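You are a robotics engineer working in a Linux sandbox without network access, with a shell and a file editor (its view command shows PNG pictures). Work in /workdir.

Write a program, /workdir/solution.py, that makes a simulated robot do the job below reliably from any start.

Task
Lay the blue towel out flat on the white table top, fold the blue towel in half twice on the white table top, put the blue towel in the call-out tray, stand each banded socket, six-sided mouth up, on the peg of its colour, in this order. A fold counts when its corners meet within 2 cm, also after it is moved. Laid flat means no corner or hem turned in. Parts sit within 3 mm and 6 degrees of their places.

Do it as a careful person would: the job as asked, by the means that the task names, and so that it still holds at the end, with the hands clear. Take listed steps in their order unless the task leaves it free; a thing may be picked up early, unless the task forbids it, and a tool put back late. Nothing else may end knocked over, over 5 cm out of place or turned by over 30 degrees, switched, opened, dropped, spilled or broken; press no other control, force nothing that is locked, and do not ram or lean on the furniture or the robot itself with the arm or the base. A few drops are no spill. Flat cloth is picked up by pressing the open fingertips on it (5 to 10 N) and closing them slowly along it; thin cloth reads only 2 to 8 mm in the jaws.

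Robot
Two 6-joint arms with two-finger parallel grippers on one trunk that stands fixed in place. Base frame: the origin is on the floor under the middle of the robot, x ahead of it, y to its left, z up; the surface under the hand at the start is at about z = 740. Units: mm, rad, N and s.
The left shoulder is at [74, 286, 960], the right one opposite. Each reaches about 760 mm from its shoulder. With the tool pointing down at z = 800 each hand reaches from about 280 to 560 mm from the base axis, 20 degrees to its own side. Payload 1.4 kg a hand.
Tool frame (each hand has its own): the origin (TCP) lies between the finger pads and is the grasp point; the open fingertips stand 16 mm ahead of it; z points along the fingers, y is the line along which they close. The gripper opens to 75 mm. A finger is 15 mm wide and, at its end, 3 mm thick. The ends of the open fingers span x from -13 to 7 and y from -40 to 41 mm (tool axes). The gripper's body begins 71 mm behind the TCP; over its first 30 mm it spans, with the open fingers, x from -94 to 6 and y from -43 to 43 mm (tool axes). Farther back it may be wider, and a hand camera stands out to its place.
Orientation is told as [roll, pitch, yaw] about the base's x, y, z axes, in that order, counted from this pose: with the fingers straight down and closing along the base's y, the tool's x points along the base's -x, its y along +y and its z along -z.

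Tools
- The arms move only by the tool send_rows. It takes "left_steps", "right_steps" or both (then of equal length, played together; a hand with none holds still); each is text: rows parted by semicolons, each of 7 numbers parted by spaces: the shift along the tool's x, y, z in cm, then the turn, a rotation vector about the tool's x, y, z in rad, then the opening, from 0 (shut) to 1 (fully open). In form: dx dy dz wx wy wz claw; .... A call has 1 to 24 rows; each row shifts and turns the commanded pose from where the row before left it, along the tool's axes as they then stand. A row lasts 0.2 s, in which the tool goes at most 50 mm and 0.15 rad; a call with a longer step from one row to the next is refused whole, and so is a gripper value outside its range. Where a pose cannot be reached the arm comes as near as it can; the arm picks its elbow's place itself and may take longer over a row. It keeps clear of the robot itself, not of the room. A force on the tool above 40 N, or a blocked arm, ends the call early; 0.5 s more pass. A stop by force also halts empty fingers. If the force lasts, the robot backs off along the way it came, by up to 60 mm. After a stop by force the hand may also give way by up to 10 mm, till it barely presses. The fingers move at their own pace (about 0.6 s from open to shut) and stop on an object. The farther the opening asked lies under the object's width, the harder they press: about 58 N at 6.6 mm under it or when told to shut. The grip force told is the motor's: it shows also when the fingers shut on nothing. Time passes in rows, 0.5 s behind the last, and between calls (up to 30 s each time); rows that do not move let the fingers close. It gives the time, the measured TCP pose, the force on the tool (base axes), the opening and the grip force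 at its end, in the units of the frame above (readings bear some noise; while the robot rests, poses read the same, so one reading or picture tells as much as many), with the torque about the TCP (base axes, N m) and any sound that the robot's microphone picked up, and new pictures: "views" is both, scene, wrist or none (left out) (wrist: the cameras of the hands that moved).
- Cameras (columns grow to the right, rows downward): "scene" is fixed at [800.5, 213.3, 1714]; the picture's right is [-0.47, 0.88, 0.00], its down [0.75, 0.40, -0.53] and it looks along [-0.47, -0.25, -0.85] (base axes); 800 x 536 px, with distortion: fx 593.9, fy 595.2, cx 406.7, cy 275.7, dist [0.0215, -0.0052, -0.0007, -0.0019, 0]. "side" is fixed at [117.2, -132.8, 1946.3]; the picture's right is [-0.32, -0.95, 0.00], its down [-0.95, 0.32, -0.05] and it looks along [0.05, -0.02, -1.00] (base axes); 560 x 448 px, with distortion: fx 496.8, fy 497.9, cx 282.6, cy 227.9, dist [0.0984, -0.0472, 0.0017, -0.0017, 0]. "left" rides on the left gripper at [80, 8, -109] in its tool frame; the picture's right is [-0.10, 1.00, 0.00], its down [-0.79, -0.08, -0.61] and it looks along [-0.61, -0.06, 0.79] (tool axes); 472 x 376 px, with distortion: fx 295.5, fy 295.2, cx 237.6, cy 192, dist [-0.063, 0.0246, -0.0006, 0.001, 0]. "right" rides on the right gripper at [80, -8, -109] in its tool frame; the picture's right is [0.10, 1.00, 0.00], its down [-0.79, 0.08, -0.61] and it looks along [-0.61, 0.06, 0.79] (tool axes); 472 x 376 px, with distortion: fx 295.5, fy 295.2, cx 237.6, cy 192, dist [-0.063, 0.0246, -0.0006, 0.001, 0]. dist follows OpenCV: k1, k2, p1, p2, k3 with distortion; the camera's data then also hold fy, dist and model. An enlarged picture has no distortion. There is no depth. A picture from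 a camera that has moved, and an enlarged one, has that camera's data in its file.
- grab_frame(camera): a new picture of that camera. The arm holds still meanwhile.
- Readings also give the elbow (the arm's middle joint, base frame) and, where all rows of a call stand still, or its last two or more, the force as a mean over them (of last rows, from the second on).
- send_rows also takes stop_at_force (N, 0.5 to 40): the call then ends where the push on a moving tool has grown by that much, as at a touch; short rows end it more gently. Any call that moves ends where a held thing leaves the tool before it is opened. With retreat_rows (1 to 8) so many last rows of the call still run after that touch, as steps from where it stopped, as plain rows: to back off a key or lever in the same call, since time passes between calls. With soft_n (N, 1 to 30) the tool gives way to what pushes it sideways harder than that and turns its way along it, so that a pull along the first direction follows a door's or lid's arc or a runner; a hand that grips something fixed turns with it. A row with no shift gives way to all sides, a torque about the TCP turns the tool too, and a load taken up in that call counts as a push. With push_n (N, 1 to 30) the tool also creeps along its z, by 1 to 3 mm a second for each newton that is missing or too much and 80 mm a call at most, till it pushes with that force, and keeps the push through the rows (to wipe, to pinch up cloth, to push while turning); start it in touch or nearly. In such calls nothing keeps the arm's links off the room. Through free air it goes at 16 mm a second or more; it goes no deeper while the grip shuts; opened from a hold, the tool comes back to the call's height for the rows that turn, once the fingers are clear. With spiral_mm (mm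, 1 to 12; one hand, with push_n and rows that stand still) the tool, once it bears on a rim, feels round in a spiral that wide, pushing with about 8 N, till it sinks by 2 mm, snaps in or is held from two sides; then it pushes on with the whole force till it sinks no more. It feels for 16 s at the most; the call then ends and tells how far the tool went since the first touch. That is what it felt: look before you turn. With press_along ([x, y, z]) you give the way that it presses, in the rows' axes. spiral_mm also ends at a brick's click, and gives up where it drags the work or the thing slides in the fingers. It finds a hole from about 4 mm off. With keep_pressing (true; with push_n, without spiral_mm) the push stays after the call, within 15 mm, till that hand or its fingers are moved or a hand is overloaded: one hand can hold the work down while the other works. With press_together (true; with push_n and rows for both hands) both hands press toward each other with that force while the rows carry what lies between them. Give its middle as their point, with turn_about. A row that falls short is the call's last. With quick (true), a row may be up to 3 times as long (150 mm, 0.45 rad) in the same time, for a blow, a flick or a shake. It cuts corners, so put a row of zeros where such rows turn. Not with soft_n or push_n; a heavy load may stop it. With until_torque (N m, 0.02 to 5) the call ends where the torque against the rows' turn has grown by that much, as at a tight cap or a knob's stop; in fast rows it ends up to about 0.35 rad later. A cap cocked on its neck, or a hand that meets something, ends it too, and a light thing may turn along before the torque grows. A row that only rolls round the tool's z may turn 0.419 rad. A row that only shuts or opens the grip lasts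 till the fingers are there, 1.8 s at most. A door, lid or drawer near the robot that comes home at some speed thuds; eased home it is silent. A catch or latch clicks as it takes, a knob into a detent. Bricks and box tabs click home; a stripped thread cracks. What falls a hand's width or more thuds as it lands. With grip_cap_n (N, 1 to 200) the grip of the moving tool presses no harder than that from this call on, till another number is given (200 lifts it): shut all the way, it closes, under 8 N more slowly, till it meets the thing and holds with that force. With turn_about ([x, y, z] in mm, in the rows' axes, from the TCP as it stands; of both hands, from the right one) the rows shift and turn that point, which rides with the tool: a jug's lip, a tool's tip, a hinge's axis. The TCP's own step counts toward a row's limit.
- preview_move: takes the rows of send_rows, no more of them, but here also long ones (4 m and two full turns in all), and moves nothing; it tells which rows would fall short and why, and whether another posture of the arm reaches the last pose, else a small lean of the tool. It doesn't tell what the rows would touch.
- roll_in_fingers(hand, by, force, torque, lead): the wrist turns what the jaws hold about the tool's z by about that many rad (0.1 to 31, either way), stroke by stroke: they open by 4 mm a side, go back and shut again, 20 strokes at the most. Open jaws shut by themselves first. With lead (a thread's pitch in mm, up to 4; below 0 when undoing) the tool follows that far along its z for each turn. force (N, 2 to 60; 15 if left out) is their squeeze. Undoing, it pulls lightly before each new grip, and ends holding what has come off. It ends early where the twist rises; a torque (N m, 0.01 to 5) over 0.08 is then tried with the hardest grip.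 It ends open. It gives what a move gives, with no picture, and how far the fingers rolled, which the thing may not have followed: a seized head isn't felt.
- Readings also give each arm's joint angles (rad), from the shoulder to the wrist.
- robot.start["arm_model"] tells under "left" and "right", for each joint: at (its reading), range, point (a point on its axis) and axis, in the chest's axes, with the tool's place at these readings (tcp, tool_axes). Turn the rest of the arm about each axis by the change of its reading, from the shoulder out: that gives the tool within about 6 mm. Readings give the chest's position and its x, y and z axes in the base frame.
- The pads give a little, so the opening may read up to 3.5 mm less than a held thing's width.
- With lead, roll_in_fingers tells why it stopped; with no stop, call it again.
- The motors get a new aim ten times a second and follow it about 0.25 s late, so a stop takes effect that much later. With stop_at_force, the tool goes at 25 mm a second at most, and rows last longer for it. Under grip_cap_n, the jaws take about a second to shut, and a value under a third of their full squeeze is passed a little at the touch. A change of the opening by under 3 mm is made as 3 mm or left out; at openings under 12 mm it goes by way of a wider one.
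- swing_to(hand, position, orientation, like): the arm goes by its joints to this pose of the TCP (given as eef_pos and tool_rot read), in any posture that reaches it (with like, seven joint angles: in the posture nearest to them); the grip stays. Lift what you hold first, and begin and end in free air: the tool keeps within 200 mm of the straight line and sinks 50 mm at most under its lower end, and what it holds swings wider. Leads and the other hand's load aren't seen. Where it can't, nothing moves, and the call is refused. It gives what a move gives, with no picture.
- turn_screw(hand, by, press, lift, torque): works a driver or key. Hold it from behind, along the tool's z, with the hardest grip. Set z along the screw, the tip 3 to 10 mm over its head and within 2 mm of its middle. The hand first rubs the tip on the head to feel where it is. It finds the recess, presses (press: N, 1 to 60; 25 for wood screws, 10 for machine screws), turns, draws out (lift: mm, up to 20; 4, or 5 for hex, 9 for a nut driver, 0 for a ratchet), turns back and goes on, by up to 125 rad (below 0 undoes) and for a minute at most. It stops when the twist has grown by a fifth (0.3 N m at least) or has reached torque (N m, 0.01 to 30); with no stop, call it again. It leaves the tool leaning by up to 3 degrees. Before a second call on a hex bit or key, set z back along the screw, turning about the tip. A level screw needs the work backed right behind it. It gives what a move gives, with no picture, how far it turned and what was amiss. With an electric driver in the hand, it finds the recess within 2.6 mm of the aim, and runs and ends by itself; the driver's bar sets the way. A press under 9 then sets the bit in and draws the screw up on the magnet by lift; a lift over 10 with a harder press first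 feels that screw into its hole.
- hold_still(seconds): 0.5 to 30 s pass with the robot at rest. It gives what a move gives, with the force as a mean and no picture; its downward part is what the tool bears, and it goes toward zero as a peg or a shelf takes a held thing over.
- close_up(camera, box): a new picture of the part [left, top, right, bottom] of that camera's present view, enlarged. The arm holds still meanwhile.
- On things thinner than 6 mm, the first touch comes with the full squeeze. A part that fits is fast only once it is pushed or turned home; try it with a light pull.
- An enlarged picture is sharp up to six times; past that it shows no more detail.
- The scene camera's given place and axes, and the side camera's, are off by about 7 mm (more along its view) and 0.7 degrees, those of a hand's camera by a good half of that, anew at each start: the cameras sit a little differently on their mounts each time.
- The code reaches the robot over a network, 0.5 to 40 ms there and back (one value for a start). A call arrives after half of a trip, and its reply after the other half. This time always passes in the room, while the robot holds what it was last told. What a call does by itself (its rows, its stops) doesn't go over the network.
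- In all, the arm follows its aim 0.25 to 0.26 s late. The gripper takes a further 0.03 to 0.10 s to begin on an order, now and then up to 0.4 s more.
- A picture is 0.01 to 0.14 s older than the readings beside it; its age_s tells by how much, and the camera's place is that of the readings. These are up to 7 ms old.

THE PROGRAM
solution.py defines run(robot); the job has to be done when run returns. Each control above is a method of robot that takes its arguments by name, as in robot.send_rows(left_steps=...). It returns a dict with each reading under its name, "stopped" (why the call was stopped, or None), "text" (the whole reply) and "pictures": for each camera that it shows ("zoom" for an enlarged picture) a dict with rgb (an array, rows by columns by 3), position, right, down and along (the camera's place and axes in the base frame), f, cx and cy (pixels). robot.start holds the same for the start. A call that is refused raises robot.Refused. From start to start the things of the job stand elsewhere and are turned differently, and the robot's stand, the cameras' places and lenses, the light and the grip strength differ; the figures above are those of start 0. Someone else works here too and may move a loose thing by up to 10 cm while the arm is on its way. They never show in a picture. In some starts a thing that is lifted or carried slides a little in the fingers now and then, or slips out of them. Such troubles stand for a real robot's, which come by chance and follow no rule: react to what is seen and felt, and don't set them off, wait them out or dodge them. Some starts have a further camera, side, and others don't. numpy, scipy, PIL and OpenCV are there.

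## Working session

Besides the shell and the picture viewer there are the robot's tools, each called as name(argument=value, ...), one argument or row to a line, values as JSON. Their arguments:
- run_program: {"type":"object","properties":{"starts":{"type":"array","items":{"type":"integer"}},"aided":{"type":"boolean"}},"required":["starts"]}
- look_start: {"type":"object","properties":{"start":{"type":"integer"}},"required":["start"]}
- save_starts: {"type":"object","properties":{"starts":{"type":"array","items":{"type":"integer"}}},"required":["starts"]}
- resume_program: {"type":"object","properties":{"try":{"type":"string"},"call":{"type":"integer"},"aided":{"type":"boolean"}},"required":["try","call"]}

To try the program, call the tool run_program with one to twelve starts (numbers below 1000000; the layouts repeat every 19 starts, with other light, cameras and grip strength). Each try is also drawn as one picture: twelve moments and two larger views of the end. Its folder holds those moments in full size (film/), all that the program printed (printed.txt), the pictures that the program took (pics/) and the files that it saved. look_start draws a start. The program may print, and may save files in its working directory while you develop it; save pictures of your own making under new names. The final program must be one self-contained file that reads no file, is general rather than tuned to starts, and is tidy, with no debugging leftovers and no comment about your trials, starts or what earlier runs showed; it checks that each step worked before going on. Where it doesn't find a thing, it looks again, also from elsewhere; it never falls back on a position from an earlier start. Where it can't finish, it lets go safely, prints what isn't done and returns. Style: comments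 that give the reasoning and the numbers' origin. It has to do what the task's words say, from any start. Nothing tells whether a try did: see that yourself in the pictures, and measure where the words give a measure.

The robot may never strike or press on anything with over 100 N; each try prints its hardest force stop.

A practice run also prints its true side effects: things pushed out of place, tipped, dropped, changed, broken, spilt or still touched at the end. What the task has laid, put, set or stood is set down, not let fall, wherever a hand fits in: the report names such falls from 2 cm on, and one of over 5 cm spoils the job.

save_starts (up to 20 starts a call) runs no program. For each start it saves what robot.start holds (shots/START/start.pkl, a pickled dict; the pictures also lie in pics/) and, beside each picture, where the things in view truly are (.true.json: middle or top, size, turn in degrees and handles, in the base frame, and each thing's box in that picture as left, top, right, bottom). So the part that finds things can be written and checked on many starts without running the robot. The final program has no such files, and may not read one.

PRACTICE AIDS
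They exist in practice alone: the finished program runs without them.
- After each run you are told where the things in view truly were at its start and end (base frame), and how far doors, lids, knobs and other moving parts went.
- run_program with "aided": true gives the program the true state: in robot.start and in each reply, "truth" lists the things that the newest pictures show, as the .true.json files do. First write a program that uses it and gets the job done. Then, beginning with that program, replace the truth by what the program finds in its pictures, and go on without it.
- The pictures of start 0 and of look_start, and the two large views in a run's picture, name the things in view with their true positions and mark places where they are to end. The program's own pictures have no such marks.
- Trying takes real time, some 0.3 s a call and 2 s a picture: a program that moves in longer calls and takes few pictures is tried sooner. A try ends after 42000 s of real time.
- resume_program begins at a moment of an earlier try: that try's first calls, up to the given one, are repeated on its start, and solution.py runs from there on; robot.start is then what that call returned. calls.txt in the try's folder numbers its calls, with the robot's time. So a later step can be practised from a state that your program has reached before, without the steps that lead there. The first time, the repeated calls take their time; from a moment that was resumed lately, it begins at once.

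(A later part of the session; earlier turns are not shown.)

```bash
cd /workdir && cat src/30_rig.py
```

```text
# ----------------------------------------------------------------------------------------------
# Moving and looking, in the true frame
# ----------------------------------------------------------------------------------------------

class GiveUp(Exception):
    """The job cannot be carried on; the text says why."""


FULL_OPENING = 75.0
FINGER_END = np.array([-3.0, 0.0, 16.0])  # middle of the fingers' ends in the tool frame (task)
FINGER_APEX = np.array([[6.0, -39.3, 16.0], [6.0, 39.3, 16.0]])  # the open fingers' corners nearest the camera
ROWS_PER_CALL = 24
FELL_SHORT, LOST = 'fell short', 'left the tool'  # how moves end early; the second is the robot's own wording
ROW_TURN = 0.12  # rad a row, under the 0.15 allowed
CHEST = np.array([[-130.0, -430.0, 800.0], [165.0, 430.0, 860.0]])  # the plate that bears the arms, from pictures
# Points on the gripper's body (task), on the wrist behind it and on the camera's case, in the tool frame.
HAND_HULL = np.array([(x, y, z) for xs, ys, zs in (((-94, -44, 6), (-43, 0, 43), (-71, -101)), ((-85, 0), (-40, 40), (-140, -200)),
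                                                   ((66, 97), (-24, 24), (-97, -125))) for x in xs for y in ys for z in zs], float)
FINGER_BASES = np.array([(x, y, -65) for x in (-88, -40, 0) for y in (-38, 38)], float)  # with the jaws shut, from pictures
JAW_SLIDES = np.array([(x, y, z) for x in (-60, 0) for y in (-70, 70) for z in (-60, -100)], float)  # with the jaws open


# The robot keeps a padded hand, whatever its opening, off a box round the chest. The box and the padding's spheres
# (x, y, z, radius in the tool frame) are fitted to what preview_move tells, and agree with that to 5 mm.
GUARDED = np.array([[-130.0, -430.0, 795.0], [157.0, 430.0, 854.0]])
PADDING = np.vstack([np.linspace(a, b, 4) * [1, way, 1, 1] for way in (-1, 1) for a, b in (
    ((-6, 21, 12, 27), (-14, 35, -49, 39)), ((-14, 35, -49, 39), (-89, 57, -57, 14)), ((84, 0, -117, 19), (68, 17, -107, 14)))])


def chest_gap(points, box=CHEST):
    return np.linalg.norm(np.maximum(np.maximum(box[0] - points, points - box[1]), 0), axis=-1)


def guard_gap(tcp, R):
    return (chest_gap(tcp + PADDING[:, :3] @ R.T, GUARDED) - PADDING[:, 3]).min()


def skirting(tcp, R):
    """The pose, moved ahead as far as it takes for the robot to let the hand past the chest."""
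    return next((tcp + ahead * AHEAD for ahead in range(0, 80, 2) if guard_gap(tcp + ahead * AHEAD, R) > 8), tcp), R


def yaw_of(R):
    return heading(np.cross(R[:, 1], UP))


def hull(tip, R, points=HAND_HULL):
    return tip + (points - FINGER_END) @ R.T


def pose_between(a, b, share):
    return a[0] + share * (b[0] - a[0]), a[1] @ rot(share * rotvec(a[1].T @ b[1]))


def row_share(a, b):
    """How much of a row's 50 mm and 0.15 rad a step takes."""
    return max(np.linalg.norm(b[0] - a[0]) / 49, np.linalg.norm(rotvec(a[1].T @ b[1])) / 0.147)


class Rig:
    """The robot with calibrated poses. A hand's pose is (place of the fingers' end, tool axes)."""

    def __init__(self, robot):
        self.robot = robot
        self.reply = robot.start
        self.arms = {hand: Arm(hand, robot.start) for hand in HANDS}
        self.fixed = {name: View(picture) for name, picture in robot.start['pictures'].items() if name not in HANDS}
        self.lenses = {name: View(picture) for name, picture in robot.start['pictures'].items()}
        self.jaws = {hand: FULL_OPENING for hand in HANDS}
        self.ground = lambda points: TABLE_Z  # height of what stands under the points, once that is known
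        self.at_rest = True

    def call(self, control, **arguments):
        reply = getattr(self.robot, control)(**arguments)
        if 'left_eef_pos' in reply:
            self.reply = reply
        return reply

    def joints(self, hand):
        return joints_for(hand, *self.arms[hand].read(self.reply))

    def pose(self, hand):
        p, R = self.arms[hand].true_pose(self.joints(hand))
        return p + R @ FINGER_END, R

    def tip(self, hand):
        return self.pose(hand)[0]

    def axes(self, hand):
        return self.pose(hand)[1]

    def opening(self, hand):
        return self.reply[hand + '_opening']

    def joints_at(self, hand, tip, R):
        return self.arms[hand].motor_joints(tip - R @ FINGER_END, R)

    def room(self, hand, tip, R, opening=FULL_OPENING):
        """How freely the hand takes the pose: rad to a joint's stop, with 100 mm to chest or table counted as 1."""
        q = self.joints_at(hand, tip, R)
        joints = min((q - JOINT_LOW).min(), (JOINT_HIGH - q).min())
        if joints < 0:
            return joints
        points, guard = hull(tip, R), np.inf
        if points[:, 0].min() < GUARDED[1, 0] + 100:  # the robot goes by its motors' readings
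            links, axes = chain(hand, q)
            guard = guard_gap(links[4], axes)
        mast = dist(tip - 257 * R[:, 2], [0, 0]) - 130  # the wrist must stay off the post between the shoulders
        shoulder = min(dist(part[part[:, 2] < 1050], SHOULDER[hand]).min(initial=200) - least  # and the hand off its arm's foot
                       for part, least in ((points, 70), (hull(tip, R, JAW_SLIDES), 97)))
        low = np.vstack([points, hull(tip, R, FINGER_BASES + np.sign(FINGER_BASES) * [0, opening / 2, 0])])
        gap = min(guard, chest_gap(points).min(), (low[:, 2] - self.ground(low)).min(), mast, shoulder)
        return min(joints, gap / 100)

    def body(self, hand, tip, R):
        """Points all along the arm and round the hand."""
        points, _ = chain(hand, self.joints_at(hand, tip, R))
        return np.vstack([np.linspace(a, b, 5) for a, b in zip(points, points[1:])] + [hull(tip, R)])

    def arm_gap(self, poses):
        """Between the two arms. Under some 45 mm the robot holds them back, and does not tell."""
        left, right = (self.body(hand, *(poses.get(hand) or self.pose(hand))) for hand in HANDS)
        return np.linalg.norm(left[:, None] - right, axis=-1).min()

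    def leg(self, hand, begin, end, count):
        """Motor joints along a straight line, or along an even joint move if the line leaves the reach."""
        parts = np.arange(1, count + 1) / count
        line = np.array([self.joints_at(hand, *pose_between(begin, end, share)) for share in parts])
        first = self.joints_at(hand, *begin)
        jumps = np.abs(np.diff(np.vstack([first, line]), axis=0)).max()
        if (line > JOINT_LOW).all() and (line < JOINT_HIGH).all() and jumps < 0.5:
            return line
        return first + parts[:, None] * (np.clip(line[-1], JOINT_LOW + 0.02, JOINT_HIGH - 0.02) - first)

    def move(self, paths, speed=200.0, rest=0):
        """Leads the hands through their poses together, at `speed` mm a second at most.

        Each move starts from the measured pose, so what the soft joints fell short of before is
        made good. Returns why the move ended early, or None.
        """
        paths = {hand: [self.pose(hand)] + [self.within_reach(hand, *pose, margin=0.0) for pose in path] for hand, path in paths.items()}
        poses = {hand: [self.arms[hand].read(self.reply)] for hand in paths}
        for k in range(1, max(map(len, paths.values()))):
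            ends = {hand: (path[min(k - 1, len(path) - 1)], path[min(k, len(path) - 1)]) for hand, path in paths.items()}
            count, over = 1, max(max(np.linalg.norm(b[0] - a[0]) / (0.2 * speed),
                                     np.linalg.norm(rotvec(a[1].T @ b[1])) / ROW_TURN) for a, b in ends.values())
            for _ in range(4):  # where the joints lead, the hand goes farther than the straight line
                count = int(np.clip(np.ceil(count * over), 1, 100))
                legs = {hand: [(points[4], R) for points, R in (chain(hand, q) for q in self.leg(hand, *ends[hand], count))]
                        for hand in paths}
                legs = {hand: [skirting(*pose) for pose in leg[:-1]] + leg[-1:] for hand, leg in legs.items()}
                over = max(row_share(a, b) for hand in paths for a, b in zip(poses[hand][-1:] + legs[hand], legs[hand]))
                if over <= 1:
                    break
            for step in range(count):
                parts = int(np.ceil(max(row_share(poses[hand][-1], legs[hand][step]) for hand in paths) + 1e-6))
                for hand in paths:
                    poses[hand] += [pose_between(poses[hand][-1], legs[hand][step], (part + 1) / parts) for part in range(parts)]
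        rows = {hand: [np.r_[a[1].T @ (b[0] - a[0]) / 10, rotvec(a[1].T @ b[1]), self.jaws[hand] / FULL_OPENING]
                       for a, b in zip(chain_, chain_[1:] + chain_[-1:] * rest)] for hand, chain_ in poses.items()}
        for first in range(0, max(map(len, rows.values())), ROWS_PER_CALL):
            stopped = self.send({hand: part[first:first + ROWS_PER_CALL] for hand, part in rows.items()})
            # A row that falls short ends its call unannounced, and later rows would start from the wrong place.
            off = max(row_share(self.arms[hand].read(self.reply), chain_[:first + ROWS_PER_CALL + 1][-1]) for hand, chain_ in poses.items())
            if stopped or off > 0.7:
                log('FELL SHORT' if not stopped else 'stopped', '%.1f' % off)
                return stopped or FELL_SHORT
        return None

    def send(self, rows, **options):
        self.at_rest = False
        steps = {hand + '_steps': ';'.join(' '.join('%.5f' % v for v in (*row[:6], np.clip(row[6], 0, 1))) for row in part)
                 for hand, part in rows.items()}
        return self.call('send_rows', **steps, **options)['stopped']

    def go(self, hand, tip, R=None, **options):
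        return self.move({hand: [(np.asarray(tip, float), self.axes(hand) if R is None else R)]}, **options)

    def shift(self, hands, by, **options):
        hands = [hands] if isinstance(hands, str) else hands
        return self.move({hand: [(self.tip(hand) + by, self.axes(hand))] for hand in hands}, **options)

    def set_jaws(self, hands, openings, **options):
        """One row for each opening (mm) while the hands stand still."""
        hands = [hands] if isinstance(hands, str) else hands
        self.jaws.update({hand: openings[-1] for hand in hands})
        return self.send({hand: [np.r_[np.zeros(6), o / FULL_OPENING] for o in openings] for hand in hands}, **options)

    def camera_pose(self, name):
        if name in HANDS:
            return self.arms[name].camera_pose(self.joints(name))
        return self.fixed[name].p, self.fixed[name].R

    def steady(self, name):
        """A picture is older than the readings, so a hand's camera must be at rest for its pose to be known."""
        if name in HANDS and not self.at_rest:
            self.call('hold_still', seconds=0.5)
            self.at_rest = True

    def look(self, name):
        self.steady(name)
        picture = self.call('grab_frame', camera=name)['pictures'][name]
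        return View(picture, *self.camera_pose(name))

    def outlook(self, name):
        """The camera's present pose and lens, without taking a picture."""
        return View(self.lenses[name].picture, *self.camera_pose(name))

    def look_at(self, name, points):
        """An enlarged picture that just holds the points, as far as the camera covers them."""
        self.steady(name)
        whole = self.outlook(name)
        uv = np.clip(whole.pixels(points).reshape(-1, 2), 0, whole.size)
        share = np.clip((np.ptp(uv, axis=0) / whole.size).max(), 1 / 6, 1)  # sharp up to six times (task)
        half = share * whole.size / 2
        middle = np.clip((uv.min(0) + uv.max(0)) / 2, half, whole.size - half)
        box = [int(v) for v in np.r_[middle - half, middle + half]]
        picture = self.call('close_up', camera=name, box=box)['pictures']['zoom']
        return View(picture, *self.camera_pose(name))

    def parked(self, hand):
        """Swung out to its own side, a hand hides nothing of the table from the fixed cameras."""
        yaw = 1.6 if hand == 'left' else -1.6
        return at_height(SHOULDER[hand] + 260 * toward(yaw), 950), aim(yaw)

    def park(self, hands=HANDS):
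        """Parks the hands together, one by one if they stop each other, and by their joints if an arm has got stuck."""
        def away(group):
            return [hand for hand in group if np.linalg.norm(self.tip(hand) - self.parked(hand)[0]) > 30]

        for group in [hands] + [[hand] for hand in hands] * 2:
            if away(group):
                self.jaws.update({hand: FULL_OPENING for hand in away(group)})
                self.move({hand: self.way_to(hand, *self.parked(hand)) for hand in away(group)}, speed=240)
        for hand in away(hands):
            if self.tip(hand)[2] > TABLE_Z + 100:  # the swing may sink by 50 mm (task)
                points, R = chain(hand, self.joints_at(hand, *self.parked(hand)))
                with suppress(self.robot.Refused):
                    self.call('swing_to', hand=hand, position=points[4].tolist(), like=list(self.robot.start[hand + '_joint angles']),
                              orientation=Rotation.from_matrix(R @ FINGERS_DOWN).as_euler('xyz').tolist())
                log('SWUNG', hand, fmt(self.tip(hand)))

    def way_to(self, hand, tip, R, over=TABLE_Z + 130):
        """Poses that rise, travel and sink. The default height clears even the crumpled towel.

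        The travel keeps on an arc round the shoulder, as a straight line could cut the chest.
        """
        now, R0 = self.pose(hand)
        way = []
        if now[2] < over - 15:
            way.append(self.within_reach(hand, at_height(now, over), R0))
        a, b = now - SHOULDER[hand], tip - SHOULDER[hand]
        if abs(wrap(heading(b) - heading(a))) > 0.9:
            q = (self.joints_at(hand, *(way[-1] if way else (now, R0)))
                 + self.joints_at(hand, *self.within_reach(hand, at_height(tip, max(over, tip[2])), R))) / 2
            p, middle = self.arms[hand].true_pose(q)
            p = p + middle @ FINGER_END
            way.append(self.within_reach(hand, at_height(p, max(p[2], over)), middle))
        if tip[2] < over - 15:
            way.append(self.within_reach(hand, at_height(tip, over), R))
        return way + [(tip, R)]

    def within_reach(self, hand, tip, R, margin=0.08):
        """The pose itself, or one moved off the chest, or with the fingers leaning outward, then raised, then drawn in, as little as needed."""
        for ahead in range(0, 45 if chest_gap(tip) < 100 else 1, 4):
            if self.room(hand, tip + ahead * AHEAD, R, self.jaws[hand]) > margin:
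                return tip + ahead * AHEAD, R
        outward = unit(at_height(tip - SHOULDER[hand], 0))
        for short in (0, 25, 50, 100):
            for rise in range(0, 100, 12):
                for lean in np.arange(0, 1.5, 0.05):
                    pose = tip + rise * UP - short * outward, rot(np.cross(outward, UP) * lean) @ R
                    if self.room(hand, *pose, self.jaws[hand]) > margin:
                        return pose
        return tip, R

    def reached(self, hand, tip):
        return np.linalg.norm(self.tip(hand) - tip) < 15  # the soft joints rest up to a centimetre off (task)

    def clear_of_fingers(self, hand, view, points):
        """Which points the hand's camera sees past its open fingers."""
        place, axes = self.arms[hand].camera_in_tool()
        sight = (points - view.p) @ view.R @ axes.T
        # Where the sight lines pass the fingers' face that is turned to the camera.
        _, y, z = np.moveaxis(place + sight * ((FINGER_APEX[0, 0] - place[0]) / np.minimum(sight[..., :1], -1e-3)), -1, 0)
        return view.shows(points) & ((z > 24) | ((np.abs(y) < 32) & (z > -30)))

    def carry_poses(self, hand, points, yaw):
        """Poses through the points with one yaw, as near to the wanted one as the arm allows."""
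        best = (np.inf, None)
        for turn in sorted(np.arange(-3.0, 3.1, 0.2), key=abs):
            poses = [self.within_reach(hand, point, aim(yaw + turn)) for point in points]
            miss = max(np.linalg.norm(pose[0] - point) + 1000 * (self.room(hand, *pose) < 0.05) for pose, point in zip(poses, points))
            best = min(best, (miss + 25 * abs(turn), poses), key=lambda choice: choice[0])
            if best[0] <= 25 * abs(turn) + 5:
                break
        return best[1]

    def least_lean(self, hand, points, yaw):
        """The least lean with which level jaws reach all the points, or None."""
        for lean in list(np.arange(0, 0.85, 0.05)) + [-0.1, -0.2, -0.3]:
            if all(self.room(hand, point, aim(yaw, lean)) > 0.06 for point in points):
                return lean
        return None
```

```bash
cd /workdir && cat src/45_table.py src/50_outline.py
```

```text
# ----------------------------------------------------------------------------------------------
# The room on the table
# ----------------------------------------------------------------------------------------------

SOCKET_BERTH = 65.0  # between a socket's middle and the cloth, as the hanging towel swings and flares
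LONGEST_RUN = 410.0  # the towel's width, and some 110 mm over which it is drawn smooth


class TableEdge:
    """The table's front edge: the one long line before the tray that all views put in the same place."""

    def __init__(self, rail, views):
        """`views` have their poses in the rail's frame."""
        across, along = np.arange(-380.0, -80), np.arange(-420.0, 200, 8)
        best = (-1.0, 0.0, 0.0)
        for slant in np.arange(-0.2, 0.201, 0.01):  # the tray may stand some 10 degrees askew
            points = at_height(np.stack(np.broadcast_arrays(across + slant * along[:, None], along[:, None]), -1), TABLE_Z - RAIL_Z)
            votes = 0
            for view in views:
                light = np.log(20 + view.sample(points).mean(-1))
                slope = np.abs(ndimage.gaussian_filter1d(light, 1.5, order=1, axis=1))
                line = np.nan_to_num(np.minimum(slope, 0.015)).mean(0)
                votes = votes + ndimage.maximum_filter1d(line - ndimage.median_filter(line, 31), 5)
            votes = votes * (np.abs(across - across.mean()) < 130)  # the filters fail at the ends
            best = max(best, (votes.max(), across[votes.argmax()], slant))
        self.point = rail.place([best[1], 0, 0])
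        self.inward = rail.R @ unit([1, -best[2], 0])

    def depth(self, points):
        return (np.asarray(points, float) - self.point) @ self.inward


class Lane:
    """Where the towel is laid out: from its near left corner, `out` runs away from the robot and
    `side` to the right. The left hand holds the left end, the right hand the right end."""

    def __init__(self, rail, edge, sockets):
        x, y, yaw = (a.reshape(-1, 1) for a in np.meshgrid(np.arange(195.0, 400, 10), np.arange(-450.0, 450, 10),
                                                           np.arange(-0.6, 0.61, 0.05)))
        origin = np.c_[x, y, 0 * x + CLOTH_Z]
        out, side = np.c_[np.cos(yaw), np.sin(yaw), 0 * x], np.c_[np.sin(yaw), -np.cos(yaw), 0 * x]
        near_left, far_left = origin, origin + TOWEL_SHORT * out
        near_right, far_right = near_left + TOWEL_DIAGONAL * side, far_left + TOWEL_DIAGONAL * side
        corners = np.array([near_left, far_left, near_right, far_right])
        beside = np.abs(rail.local(corners)[..., 1]).min(0) - TRAY_Y
        one_side = np.ptp(np.sign(rail.local(corners)[..., 1]), axis=0) == 0
        # The gripper's body needs 30 mm before the chest; the hem between the hands needs none.
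        passing = origin + side * np.clip((CHEST[0, 1] - y) / side[:, 1:2], 0, TOWEL_DIAGONAL)
        fits = one_side & (beside > 45) & (edge.depth(corners).min(0) > 30) & (passing[:, 0] > CHEST[1, 0])
        # Held up, the towel may meet the table as far out as the tray and the left arm's 725 mm allow.
        runs = np.arange(TOWEL_SHORT, LONGEST_RUN, 5)[:, None, None]
        depths = TOWEL_SHORT + 5 * np.cumprod((rail.tray_gap(origin + runs * out) > 25)
                                              & (dist(origin + runs * out + 15 * side, SHOULDER['left']) < 725), 0).sum(0)
        # The near corners are pinched, which takes 100 mm more of the reach than letting go does.
        strain = np.max([dist(near_left, SHOULDER['left']) + 100, dist(far_left, SHOULDER['left']),
                         dist(near_right, SHOULDER['right']) + 60, dist(far_right, SHOULDER['right']), dist(far_left, SHOULDER['right'])], 0)
        cost = np.maximum(strain, 560) + 0.1 * strain - depths + 60 * np.abs(yaw[:, 0]) + 1e4 * ~fits
        for socket in sockets:  # one that stands in the way has to be moved first
            cost = cost + 8 * (self.gap_of(socket - origin, out, side) < SOCKET_BERTH)
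        best = cost.argmin()
        if not fits[best]:
            raise GiveUp('there is no room on the table to lay the towel out')
        self.origin, self.out, self.side, self.depth = origin[best], out[best], side[best], depths[best]

    @staticmethod
    def gap_of(offset, out, side):
        u, v = (offset * out).sum(-1), (offset * side).sum(-1)
        return np.hypot(u - np.clip(u, 0, TOWEL_SHORT), v - np.clip(v, 0, TOWEL_DIAGONAL))

    def gap(self, points):
        return self.gap_of(points - self.origin, self.out, self.side)

    def place(self, out, side, height=0.0):
        return self.origin + out * self.out + side * self.side + height * UP




# ----------------------------------------------------------------------------------------------
# The towel's outline on the table
# ----------------------------------------------------------------------------------------------

TOWEL_LONG, TOWEL_SHORT = 432.0, 294.0  # measured on the flat towel
TOWEL_DIAGONAL = np.hypot(TOWEL_LONG, TOWEL_SHORT)
TOWEL_AREA = TOWEL_LONG * TOWEL_SHORT
CLOTH_Z = TABLE_Z + 2.0


def balanced(view, blur):
    """The picture's logarithm, without the colour cast that its grey parts show."""
    light = np.log(cv2.GaussianBlur(view.rgb.astype(np.float32), (0, 0), blur) + 6)
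    cast = light - light[..., 2:]
    grey = (np.abs(cast) < [0.35, 0.2, 1]).all(-1) & (light[..., 1] > np.log(50))
    return light - np.median(cast[grey], 0) if grey.any() else light


def blueness(view):
    """About 0.5 on the towel, 0.25 in its sheen and 0 on the table."""
    r, g, b = np.moveaxis(balanced(view, 0.7), -1, 0)
    return np.minimum(0.55 * (b - r), 1.2 * (b - g))


class Corner:
    """A point that juts out of the outline. `trust` tells how much it looks like a true corner."""

    def __init__(self, point, sides, trust):
        self.point, self.sides, self.trust = point, sides, trust


class Outline:
    """The blue patch nearest to a place, as one view shows it on the table."""

    def __init__(self, view, near, half, tray, least_area=8000.0):
        self.view = view
        self.plan = Plan(at_height(near, CLOTH_Z), half, 1.0)
        points = self.plan.points()
        values = view.sample(points, blueness(view))
        blue = cv2.morphologyEx(np.uint8((np.nan_to_num(values) > 0.17) & ~tray(points)), cv2.MORPH_OPEN, np.ones((3, 3), np.uint8))
        patches = [c[:, 0] for c in cv2.findContours(blue, cv2.RETR_EXTERNAL, cv2.CHAIN_APPROX_NONE)[0]
                   if cv2.contourArea(c) > least_area]
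        self.found = bool(patches)
        if not self.found:
            return
        patch = min(patches, key=lambda c: dist(self.plan.place(c), near).min())
        self.mask = cv2.fillPoly(np.zeros_like(blue), [patch], 1)
        self.depths = cv2.distanceTransform(np.pad(self.mask, 1), cv2.DIST_L2, 5)[1:-1, 1:-1]
        self.area = float(self.mask.sum())
        rim = self.plan.place(patch)
        length = np.r_[0, np.cumsum(dist(rim, np.roll(rim, -1, 0)))]
        closed = np.vstack([rim, rim[:1]])
        self.rim = np.stack([np.interp(np.arange(0, length[-1], 1.05), length, c) for c in closed.T], 1)  # about 1 mm apart
        self.middle = self.plan.place(np.argwhere(self.mask).mean(0)[::-1])

    def depth(self, points):
        """How far inside the outline the points lie."""
        cells = self.plan.cells(points)
        return ndimage.map_coordinates(self.depths, [cells[..., 1], cells[..., 0]], order=1)

    def extreme(self, direction):
        return self.rim[(self.rim @ direction).argmax()]

    def corners(self):
        """A true corner is a sharp right angle between straight hems; the end of a fold seldom is."""
        rim = ndimage.gaussian_filter1d(self.rim, 1.0, axis=0, mode='wrap')
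        before, after = np.roll(rim, 22, 0) - rim, np.roll(rim, -22, 0) - rim
        angle = np.arccos(np.clip((before * after).sum(1) / np.linalg.norm(before, axis=1) / np.linalg.norm(after, axis=1), -1, 1))
        tips = np.flatnonzero((angle == ndimage.minimum_filter1d(angle, 35, mode='wrap')) & (angle < 2.5)
                              & (self.depth(rim + (before + after) / 3) > 0.5))
        corners = []
        for tip in tips:
            lines = [rim[(tip + way * np.arange(5, 36)) % len(rim)] for way in (-1, 1)]
            sides = [unit(line[-8:].mean(0) - line[:8].mean(0)) for line in lines]
            bow = sum(np.cross(line - line.mean(0), side)[:, 2].std() for line, side in zip(lines, sides))
            along = np.linalg.lstsq(np.stack([sides[0], -sides[1]], 1), lines[1].mean(0) - lines[0].mean(0), rcond=None)[0]
            apex = lines[0].mean(0) + along[0] * sides[0]
            blunt = dist(apex, self.rim).min()
            skew = np.degrees(np.arcsin(np.clip(sides[0] @ sides[1], -1, 1)))
            trust = 1 / (1 + (skew / 14) ** 2 + (bow / 1.5) ** 2 + (blunt / 4) ** 2)
            corners.append(Corner(apex if blunt < 4 else rim[tip], sides, trust))
        return corners

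    def hem_evidence(self, corner, held):
        """The share of the way from a corner to a held one along which a hem can be followed.

        A hem shows as the outline, or as a thin dark line where it lies on cloth; under cloth it does not show.
        """
        way = unit(at_height(held - corner, 0))
        along, across = np.arange(0, dist(held, corner) - 110), np.arange(-60.0, 61)  # the grip crumples the rest
        points = corner + along[:, None, None] * way + across[:, None] * np.cross(UP, way)
        light = np.log(10 + np.nan_to_num(self.view.sample(points))[..., 2])
        line = ndimage.gaussian_filter(light, (2.5, 1.5), order=(0, 2))
        depth = self.depth(points)
        grain = np.median(np.abs(line[depth > 5])) + 1e-6 if (depth > 5).any() else 1.0
        shown = np.where(depth > 5, np.clip(line / grain / 3 - 0.7, 0, 1), depth > 0)
        best = np.where(np.abs(across) < 8, 0.0, -np.inf)
        for row in shown[:len(shown) // 4 * 4].reshape(-1, 4, len(across)).mean(1):  # the path may veer by 2 mm in 4
            best = row + ndimage.grey_dilation(best, structure=-0.12 * np.abs(np.arange(-2, 3)))
        return best.max() / (len(along) // 4)

    def rectangle(self, along):
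        """Where the hems of a four-sided outline meet. The first side runs nearest to `along`, and the
        third corner lies to the left of it."""
        box = at_height(cv2.boxPoints(cv2.minAreaRect(self.rim[:, :2].astype(np.float32))), CLOTH_Z)
        if np.cross(box[1] - box[0], box[2] - box[1])[2] < 0:
            box = box[::-1]
        box = np.roll(box, -np.argmax([unit(b - a) @ along for a, b in zip(box, np.roll(box, -1, 0))]), 0)
        corners = []
        for k, corner in enumerate(box):
            ways = unit(box[k - 1] - corner), unit(box[(k + 1) % 4] - corner)
            u, v = ((self.rim - corner) @ way for way in ways)
            hems = u[(v > 20) & (v < 75) & (u < v)], v[(u > 20) & (u < 75) & (v < u)]
            corners.append(corner + sum(way * (np.median(hem) if len(hem) else 0) for way, hem in zip(ways, hems)))
        return np.array(corners)

    def pinch_spot(self, near, R, opening, inset, free):
        """The spot nearest to a point where both fingertips stand `inset` inside the cloth, or None."""
        spots = Plan(at_height(near, CLOTH_Z), 100, 2.0).points().reshape(-1, 3)
        half = R[:, 1] * (opening + 3) / 2  # a fingertip is 3 mm thick and 15 wide
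        wide = np.cross(R[:, 1], UP) * 7.5
        spots = spots[np.minimum.reduce([self.depth(spots + k * half + j * wide) for k in (-1, 0, 1) for j in (-1, 1)]) >= inset]
        behind = -R[:, 2] * 35 / -R[2, 2]  # where the fingers pass the height of a socket
        spots = spots[np.all([free(spots + k * half + j * behind) for k in (-1, 1) for j in (0, 1)], 0)]
        return spots[dist(spots, near).argmin()] if len(spots) else None

    def as_seen(self, spot, view, clear):
        """Where a hand's camera shows a spot of this outline, or None if the towel has been moved."""
        rim = ndimage.gaussian_filter1d(self.rim, 3.0, axis=0, mode='wrap')
        normals = np.cross(np.roll(rim, -4, 0) - np.roll(rim, 4, 0), UP)[::4]
        rim, normals = rim[::4], normals / np.linalg.norm(normals, axis=1, keepdims=True)
        normals *= np.sign(np.mean(self.depth(rim - 4 * normals) - self.depth(rim + 4 * normals)))
        across = np.arange(-20, 20.1, 0.5)
        lines = rim[:, None] + normals[:, None] * across[:, None]
        shown = clear(lines).all(1) & (dist(rim, view.p) < 2 * (view.p[2] - CLOTH_Z))  # flatter sights are too unsure
        if shown.sum() < 20:
            return None
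        rim, normals = rim[shown], normals[shown]
        profiles = np.nan_to_num(view.sample(lines[shown], blueness(view)))
        offset, fall = peak_of(-ndimage.gaussian_filter1d(profiles, 2.0, order=1, axis=1), across)
        found, nadir = rim + normals * offset[:, None], at_height(view.p, CLOTH_Z)
        spread = np.array([8.0, 8.0, 0.02, 0.012])  # shift, turn, and scale from an error in the camera's height

        def misfit(x):
            placed = spot + (rim - spot) @ rot([0, 0, x[2]]).T + [x[0], x[1], 0]
            return np.r_[((nadir + (placed - nadir) * (1 + x[3]) - found) * normals).sum(1) * (fall > 0.01) / 2, x / spread]

        fit = least_squares(misfit, np.zeros(4), loss='soft_l1', x_scale=spread)
        agree = (np.abs(fit.fun[:-4]) < 2) & (fall > 0.01)
        log('as_seen', fmt(fit.x, 3), len(agree), '%.2f' % agree.mean())
        return spot + [fit.x[0], fit.x[1], 0] if agree.mean() > 0.6 else None


def hanging_cloth(view):
    """The towel's tip is often as pale with sheen as the sky in a window, so pale pixels count only next to deep blue."""
    blue = blueness(view)
    return ndimage.binary_dilation(ndimage.binary_opening(blue > 0.22), iterations=14, mask=blue > 0.11)


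def lowest_point(views, held, clear_of_fingers):
    """The lowest point of the cloth that hangs from `held`, carved from a hand camera's views, or None.

    A single view gives no depth; the cloth is then taken to hang straight under the hand.
    """
    cell = 3.0
    points = Plan(at_height(held, 0), 135, cell).points() + np.arange(held[2] - 545, held[2] - 110, cell)[:, None, None, None] * UP
    cloth, seen = np.ones(points.shape[:-1], bool), 0
    for view in views:
        blue = view.sample(points, ndimage.maximum_filter(np.float32(hanging_cloth(view)), 5))
        clear = clear_of_fingers(view, points)
        cloth &= ~clear | (blue > 0.5)
        seen = seen + clear
    if len(views) == 1:
        cloth &= np.abs((points - held) @ unit(at_height(held - views[0].p, 0))) < 6
    parts, count = ndimage.label(cloth & (seen >= min(len(views), 3)), np.ones((3, 3, 3)))
    if not count:
        return None
    sizes = np.bincount(parts.ravel())
    towel = points[(parts > 0) & (sizes[parts] > 0.1 * sizes[1:].max())]
    bottom = towel[:, 2].min()
    tip = towel[towel[:, 2].argmin()]
    return at_height(towel[(towel[:, 2] < bottom + 20) & (dist(towel, tip) < 25)].mean(0), bottom + cell)
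```

```bash
cd /workdir && cat src/60_towel.py
```

```text
# ----------------------------------------------------------------------------------------------
# Taking hold of the towel and letting it go
# ----------------------------------------------------------------------------------------------

PINCH_OPENING = 48.0  # the towel is stiff: between fingers much closer than 40 mm it does not buckle up
PINCH_FORCE = 7.0     # the task asks for 5 to 10 N
WIPE_FORCE = 2.5      # enough to draw the whole towel along
INSET = 9.0           # of the fingertips from the outline
HELD = INSET + 1.5 + PINCH_OPENING  # from the hem to where the cloth leaves the inner finger
SET_DOWN = 8.0        # height of the fingers' ends over the cloth's bed when they let go
SLOW = 60.0           # mm/s near things: the arm stops 0.25 s late, and at this pace stays well under 100 N
ARM_GAP = 60.0
LONGEST_HANG = 500.0  # held this high near a corner, the towel clears the tray and the sockets


class Cloth:
    def __init__(self, shop):
        self.shop, self.rig, self.lane = shop, shop.rig, shop.lane
        self.middle = shop.lane.place(TOWEL_SHORT / 2, 100)

    def survey(self, park=True):
        """The towel's outlines in the fixed cameras, the one seen most from above first."""
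        rig, shop = self.rig, self.shop
        if park:
            rig.park()
        for half in (340, 520):
            square = [self.middle + (x, y, 0) for x in (-half, half) for y in (-half, half)]
            views = [rig.look_at(name, square) for name in rig.fixed]
            outlines = [o for o in (Outline(view, self.middle, half + 100, shop.rail.covers) for view in views) if o.found]
            whole = [o for o in outlines if self.in_full_view(o)]
            if whole or not park:
                break
        outlines = sorted(whole or outlines, key=lambda o: -unit(o.view.p - o.middle)[2])
        if not outlines:
            raise GiveUp('the towel was not found')
        self.middle = outlines[0].middle
        return outlines

    def in_full_view(self, outline):
        arms = np.vstack([self.rig.body(hand, *self.rig.pose(hand)) for hand in HANDS])
        view, rim = outline.view, outline.rim[::10]
        sights = (rim - view.p) / np.linalg.norm(rim - view.p, axis=1, keepdims=True)
        return view.shows(rim, 3).all() and np.linalg.norm(np.cross(sights[:, None], arms - view.p), axis=-1).min() > 40

    def holds(self, hand):
        return self.rig.jaws[hand] == 0 and self.rig.opening(hand) > 0.7  # empty jaws read 0, cloth 1.3 mm or more

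    def plan_pinch(self, outline, hand, corner, yaw):
        """Cost, spot and tool axes of the best pinch at a corner, or None if it is out of reach.

        The ridge should run along `yaw`, where the cloth will be pulled taut; it then leaves no pleat.
        """
        rig, best = self.rig, None
        for turn in (0, 0.25, -0.25, 0.5, -0.5, 0.8, -0.8, 1.2, -1.2, 1.57):
            for flip in (0, np.pi):
                cost = 40 * abs(turn) + 8 * flip
                spot = outline.pinch_spot(corner, aim(yaw + turn), PINCH_OPENING, INSET, self.shop.free_for_fingers)
                if spot is None or (best and cost + dist(spot, corner) >= best[0]):
                    continue
                lean = rig.least_lean(hand, [spot, spot + 40 * UP], yaw + turn + flip)
                if lean is None:
                    continue
                R = aim(yaw + turn + flip, lean)
                cost += dist(spot, corner) + 25 * abs(lean)
                if (best is None or cost < best[0]) and min(rig.arm_gap({hand: (spot + up * UP, R)}) for up in (0, 65, 130)) > ARM_GAP:
                    best = cost, spot, R
        return best

    def hover(self, hand, spot, R, height):
        """Brings the open hand over a spot. Returns its camera's view, or None if it did not get there."""
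        rig = self.rig
        rig.jaws[hand] = FULL_OPENING
        over = rig.within_reach(hand, at_height(spot, TABLE_Z) + height * R[:, 2] / R[2, 2], R)
        rig.move({hand: rig.way_to(hand, *over)}, speed=240, rest=1)
        return rig.look(hand) if rig.reached(hand, over[0]) else None

    def aim_at_corner(self, hand, corner, spot, R, opening, inset):
        """The hand's own camera settles the last millimetres. None if the towel no longer lies as it was seen."""
        view = self.hover(hand, spot, R, 65)
        near = view and Outline(view, spot, 130, self.shop.rail.covers, least_area=1200)
        exact = near.pinch_spot(corner, R, opening, inset, self.shop.free_for_fingers) if near and near.found else None
        if exact is None or dist(exact, spot) > max(30, 0.65 * opening):
            return None
        return self.rig.within_reach(hand, at_height(exact, self.shop.bed(exact)), R, margin=0.02)

    def pinch_corners(self, grips):
        """Takes the cloth at corners: {hand: (corner, spot, axes)}. Where layers lie on each other, it takes a wider and firmer pinch."""
        for opening, inset, force in ((PINCH_OPENING, INSET, PINCH_FORCE), (56.0, 14.0, 10.0), (72.0, 12.0, 15.0)):
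            poses = {}
            for hand in [hand for hand in grips if not self.holds(hand)]:
                poses[hand] = self.aim_at_corner(hand, *grips[hand], opening, inset)
                if poses[hand] is None:
                    return False
            if not poses or self.close_on(poses, opening, force):
                return True
        return False

    def aim_at(self, outline, poses, height):
        """Corrects poses on the flat or folded towel by the hands' cameras, which see its hems from `height`.
        None if the towel no longer lies as it was seen."""
        exact = {}
        for hand, (spot, R) in poses.items():
            view = self.hover(hand, spot, R, height / R[2, 2] ** 2)  # a leaning camera sees the table only far ahead
            spot = view and outline.as_seen(spot, view, lambda points: self.rig.clear_of_fingers(hand, view, points))
            if spot is None:
                return None
            exact[hand] = at_height(spot, TABLE_Z), R
        return exact

    def pressing(self, hands, force):
        down = unit(sum(self.rig.axes(hand).T @ -UP for hand in hands))
        return dict(push_n=force, press_along=down.tolist())

    def slide_jaws(self, hands, opening, force, motion=lambda a, b: np.zeros(6)):
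        """Opens or shuts fingertips that press on the cloth, 6 mm a row. `motion` gives the hand's shift
        and turn in the base's axes while the opening goes from a to b."""
        rig = self.rig
        rig.jaws.update({hand: opening for hand in hands})
        for _ in range(5):  # a ridge that buckles between the fingers can pass for a loss and end the call
            now = max(rig.opening(hand) for hand in hands)
            openings = np.r_[np.linspace(now, opening, int(abs(opening - now) / 6) + 2), [opening] * 3]
            rows = {hand: [] for hand in hands}
            for hand in hands:
                R = rig.axes(hand)
                for a, b in zip(openings, openings[1:]):
                    shift, turn = np.split(motion(a, b), 2)
                    rows[hand].append(np.r_[R.T @ shift / 10, R.T @ turn, a / FULL_OPENING])  # the arm lags the jaws by a row
                    R = rot(turn) @ R
            if LOST not in (rig.send(rows, **self.pressing(hands, force)) or ''):
                break

    def touch_down(self, poses, opening, force, thick=2.0):
        rig, hands = self.rig, list(poses)
        rig.jaws.update({hand: opening for hand in hands})
        for height, speed in ((45, 150), (thick + 12, SLOW), (thick + 5, SLOW)):  # each step makes good what the last one fell short of
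            goals = {hand: [(spot + height * UP, R)] for hand, (spot, R) in poses.items()}
            if rig.move(goals, speed=speed) or not all(rig.reached(hand, goals[hand][0][0]) for hand in hands):
                return False
        for hand in hands:
            rig.set_jaws(hand, [opening] * 8, **self.pressing([hand], force))
        return True

    def close_on(self, poses, opening=PINCH_OPENING, force=PINCH_FORCE, thick=2.0, **motion):
        if not self.touch_down(poses, opening, force, thick):
            return False
        rig = self.rig
        self.slide_jaws(list(poses), 0, force, **motion)
        return self.carry({hand: [(at_height(rig.tip(hand), spot[2] + 25 + thick), rig.axes(hand) if motion else R)]
                           for hand, (spot, R) in poses.items()}, speed=100)

    def carry(self, paths, **options):
        """Moves hands that hold cloth. Tells whether they got there and all still hold it."""
        for attempt in range(6):
            stopped = self.rig.move(paths, **options)
            if not (stopped and (LOST in stopped or stopped == FELL_SHORT and attempt < 2) and all(map(self.holds, paths))):
                break
            # A ridge that settles in the jaws can pass for a loss and end the call; go on from there.
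            passed = min(np.linalg.norm([pose[0] - self.rig.tip(hand) for pose in path], axis=1).argmin() for hand, path in paths.items())
            paths = {hand: path[passed:] for hand, path in paths.items()}
        return not stopped and all(map(self.holds, paths))

    def let_go(self, hands, along=np.zeros(3), opening=PINCH_OPENING):
        """Opens the fingers. Moving by half the opening meanwhile keeps the trailing finger at rest;
        a tilted hand also rises, or its lower finger would sink onto the cloth and drag it."""
        rig = self.rig
        rig.jaws.update({hand: opening for hand in hands})
        rig.move({hand: [(rig.tip(hand) + (along + abs(rig.axes(hand)[2, 1]) * UP) * opening / 2, rig.axes(hand))] for hand in hands}, speed=SLOW, rest=2)
        rig.shift(hands, UP * 50, speed=120)

    def back_off(self, hand):
        """Opens the fingers and draws them out of the cloth the way they point."""
        self.rig.set_jaws(hand, [30] * 2)
        self.rig.shift(hand, -90 * self.rig.axes(hand)[:, 2], speed=120)

    def wipe(self, steps):
        """Both hands press lightly on the near corners and draw them toward the robot and apart.

        A step is (toward, apart, opening). Pressing harder, the fingertips would stick to the table.
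        """
        rig, lane = self.rig, self.lane
        rig.jaws.update({hand: steps[-1][2] for hand in HANDS})
        rig.send({hand: [np.r_[rig.axes(hand).T @ (way * apart * lane.side - near * lane.out) / 10, 0, 0, 0, gap / FULL_OPENING]
                         for near, apart, gap in steps] for hand, way in zip(HANDS, (-1, 1))}, **self.pressing(HANDS, WIPE_FORCE))
        rig.move({hand: [(rig.tip(hand) + by, rig.axes(hand)) for by in (20 * UP, 60 * UP + 20 * lane.out)] for hand in HANDS}, speed=120)

    def put_down(self):
        """Draws whatever is still held onto the lane in a line, so that nothing falls and no heap forms."""
        rig, lane = self.rig, self.lane
        if all(map(self.holds, HANDS)) and np.linalg.norm(rig.tip('left') - rig.tip('right')) < 220:  # too close to move side by side
            self.back_off('left')
        hands = [hand for hand in HANDS if self.holds(hand)]
        rig.park([hand for hand in HANDS if hand not in hands])
        for _ in range(2 if hands else 0):
            paths = {}
            for hand in hands:
                tip, way = rig.tip(hand), []
                if tip[2] > TABLE_Z + 60 or lane.gap(tip) > 30:
                    side = np.clip((tip - lane.origin) @ lane.side, 15, TOWEL_LONG)
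                    first, last = (side, side) if len(hands) == 2 else (60, 400) if hand == 'right' else (120, 15)
                    high = np.clip(tip[2] - TABLE_Z, 220 if lane.gap(tip) < 30 else LONGEST_HANG, LONGEST_HANG)
                    way = [at_height(tip, TABLE_Z + high), lane.place(240, first, high), lane.place(240, first, min(high, 380))]
                    tip = lane.place(60, last)
                paths[hand] = rig.carry_poses(hand, way + [at_height(tip, CLOTH_Z + 2 * SET_DOWN)], yaw_of(rig.axes(hand)))
            if self.carry(paths, speed=150) or all(rig.tip(hand)[2] < TABLE_Z + 60 for hand in hands if self.holds(hand)):
                break
        if hands:
            self.let_go(hands)
            self.middle = lane.place(TOWEL_SHORT / 2, TOWEL_LONG / 2)

    def hem_poses(self, span, way, left_way=None):
        """Poses that lead the hem between the hands along (out, up) over the lane; the left end may lag."""
        rig, lane, inset = self.rig, self.lane, 15.0
        line = rig.tip('right') - rig.tip('left')
        turn = wrap(heading(lane.side) - heading(line)) if dist(line, [0, 0]) > 150 else 0.0
        left_way = left_way or way
        sides = np.sqrt(span ** 2 - (np.subtract(way, left_way) ** 2).sum(1))
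        return {'left': rig.carry_poses('left', [lane.place(out, inset, up) for out, up in left_way], heading(lane.side)),
                'right': rig.carry_poses('right', [lane.place(out, inset + side, up) for (out, up), side in zip(way, sides)],
                                         yaw_of(rig.axes('right')) + turn)}
```

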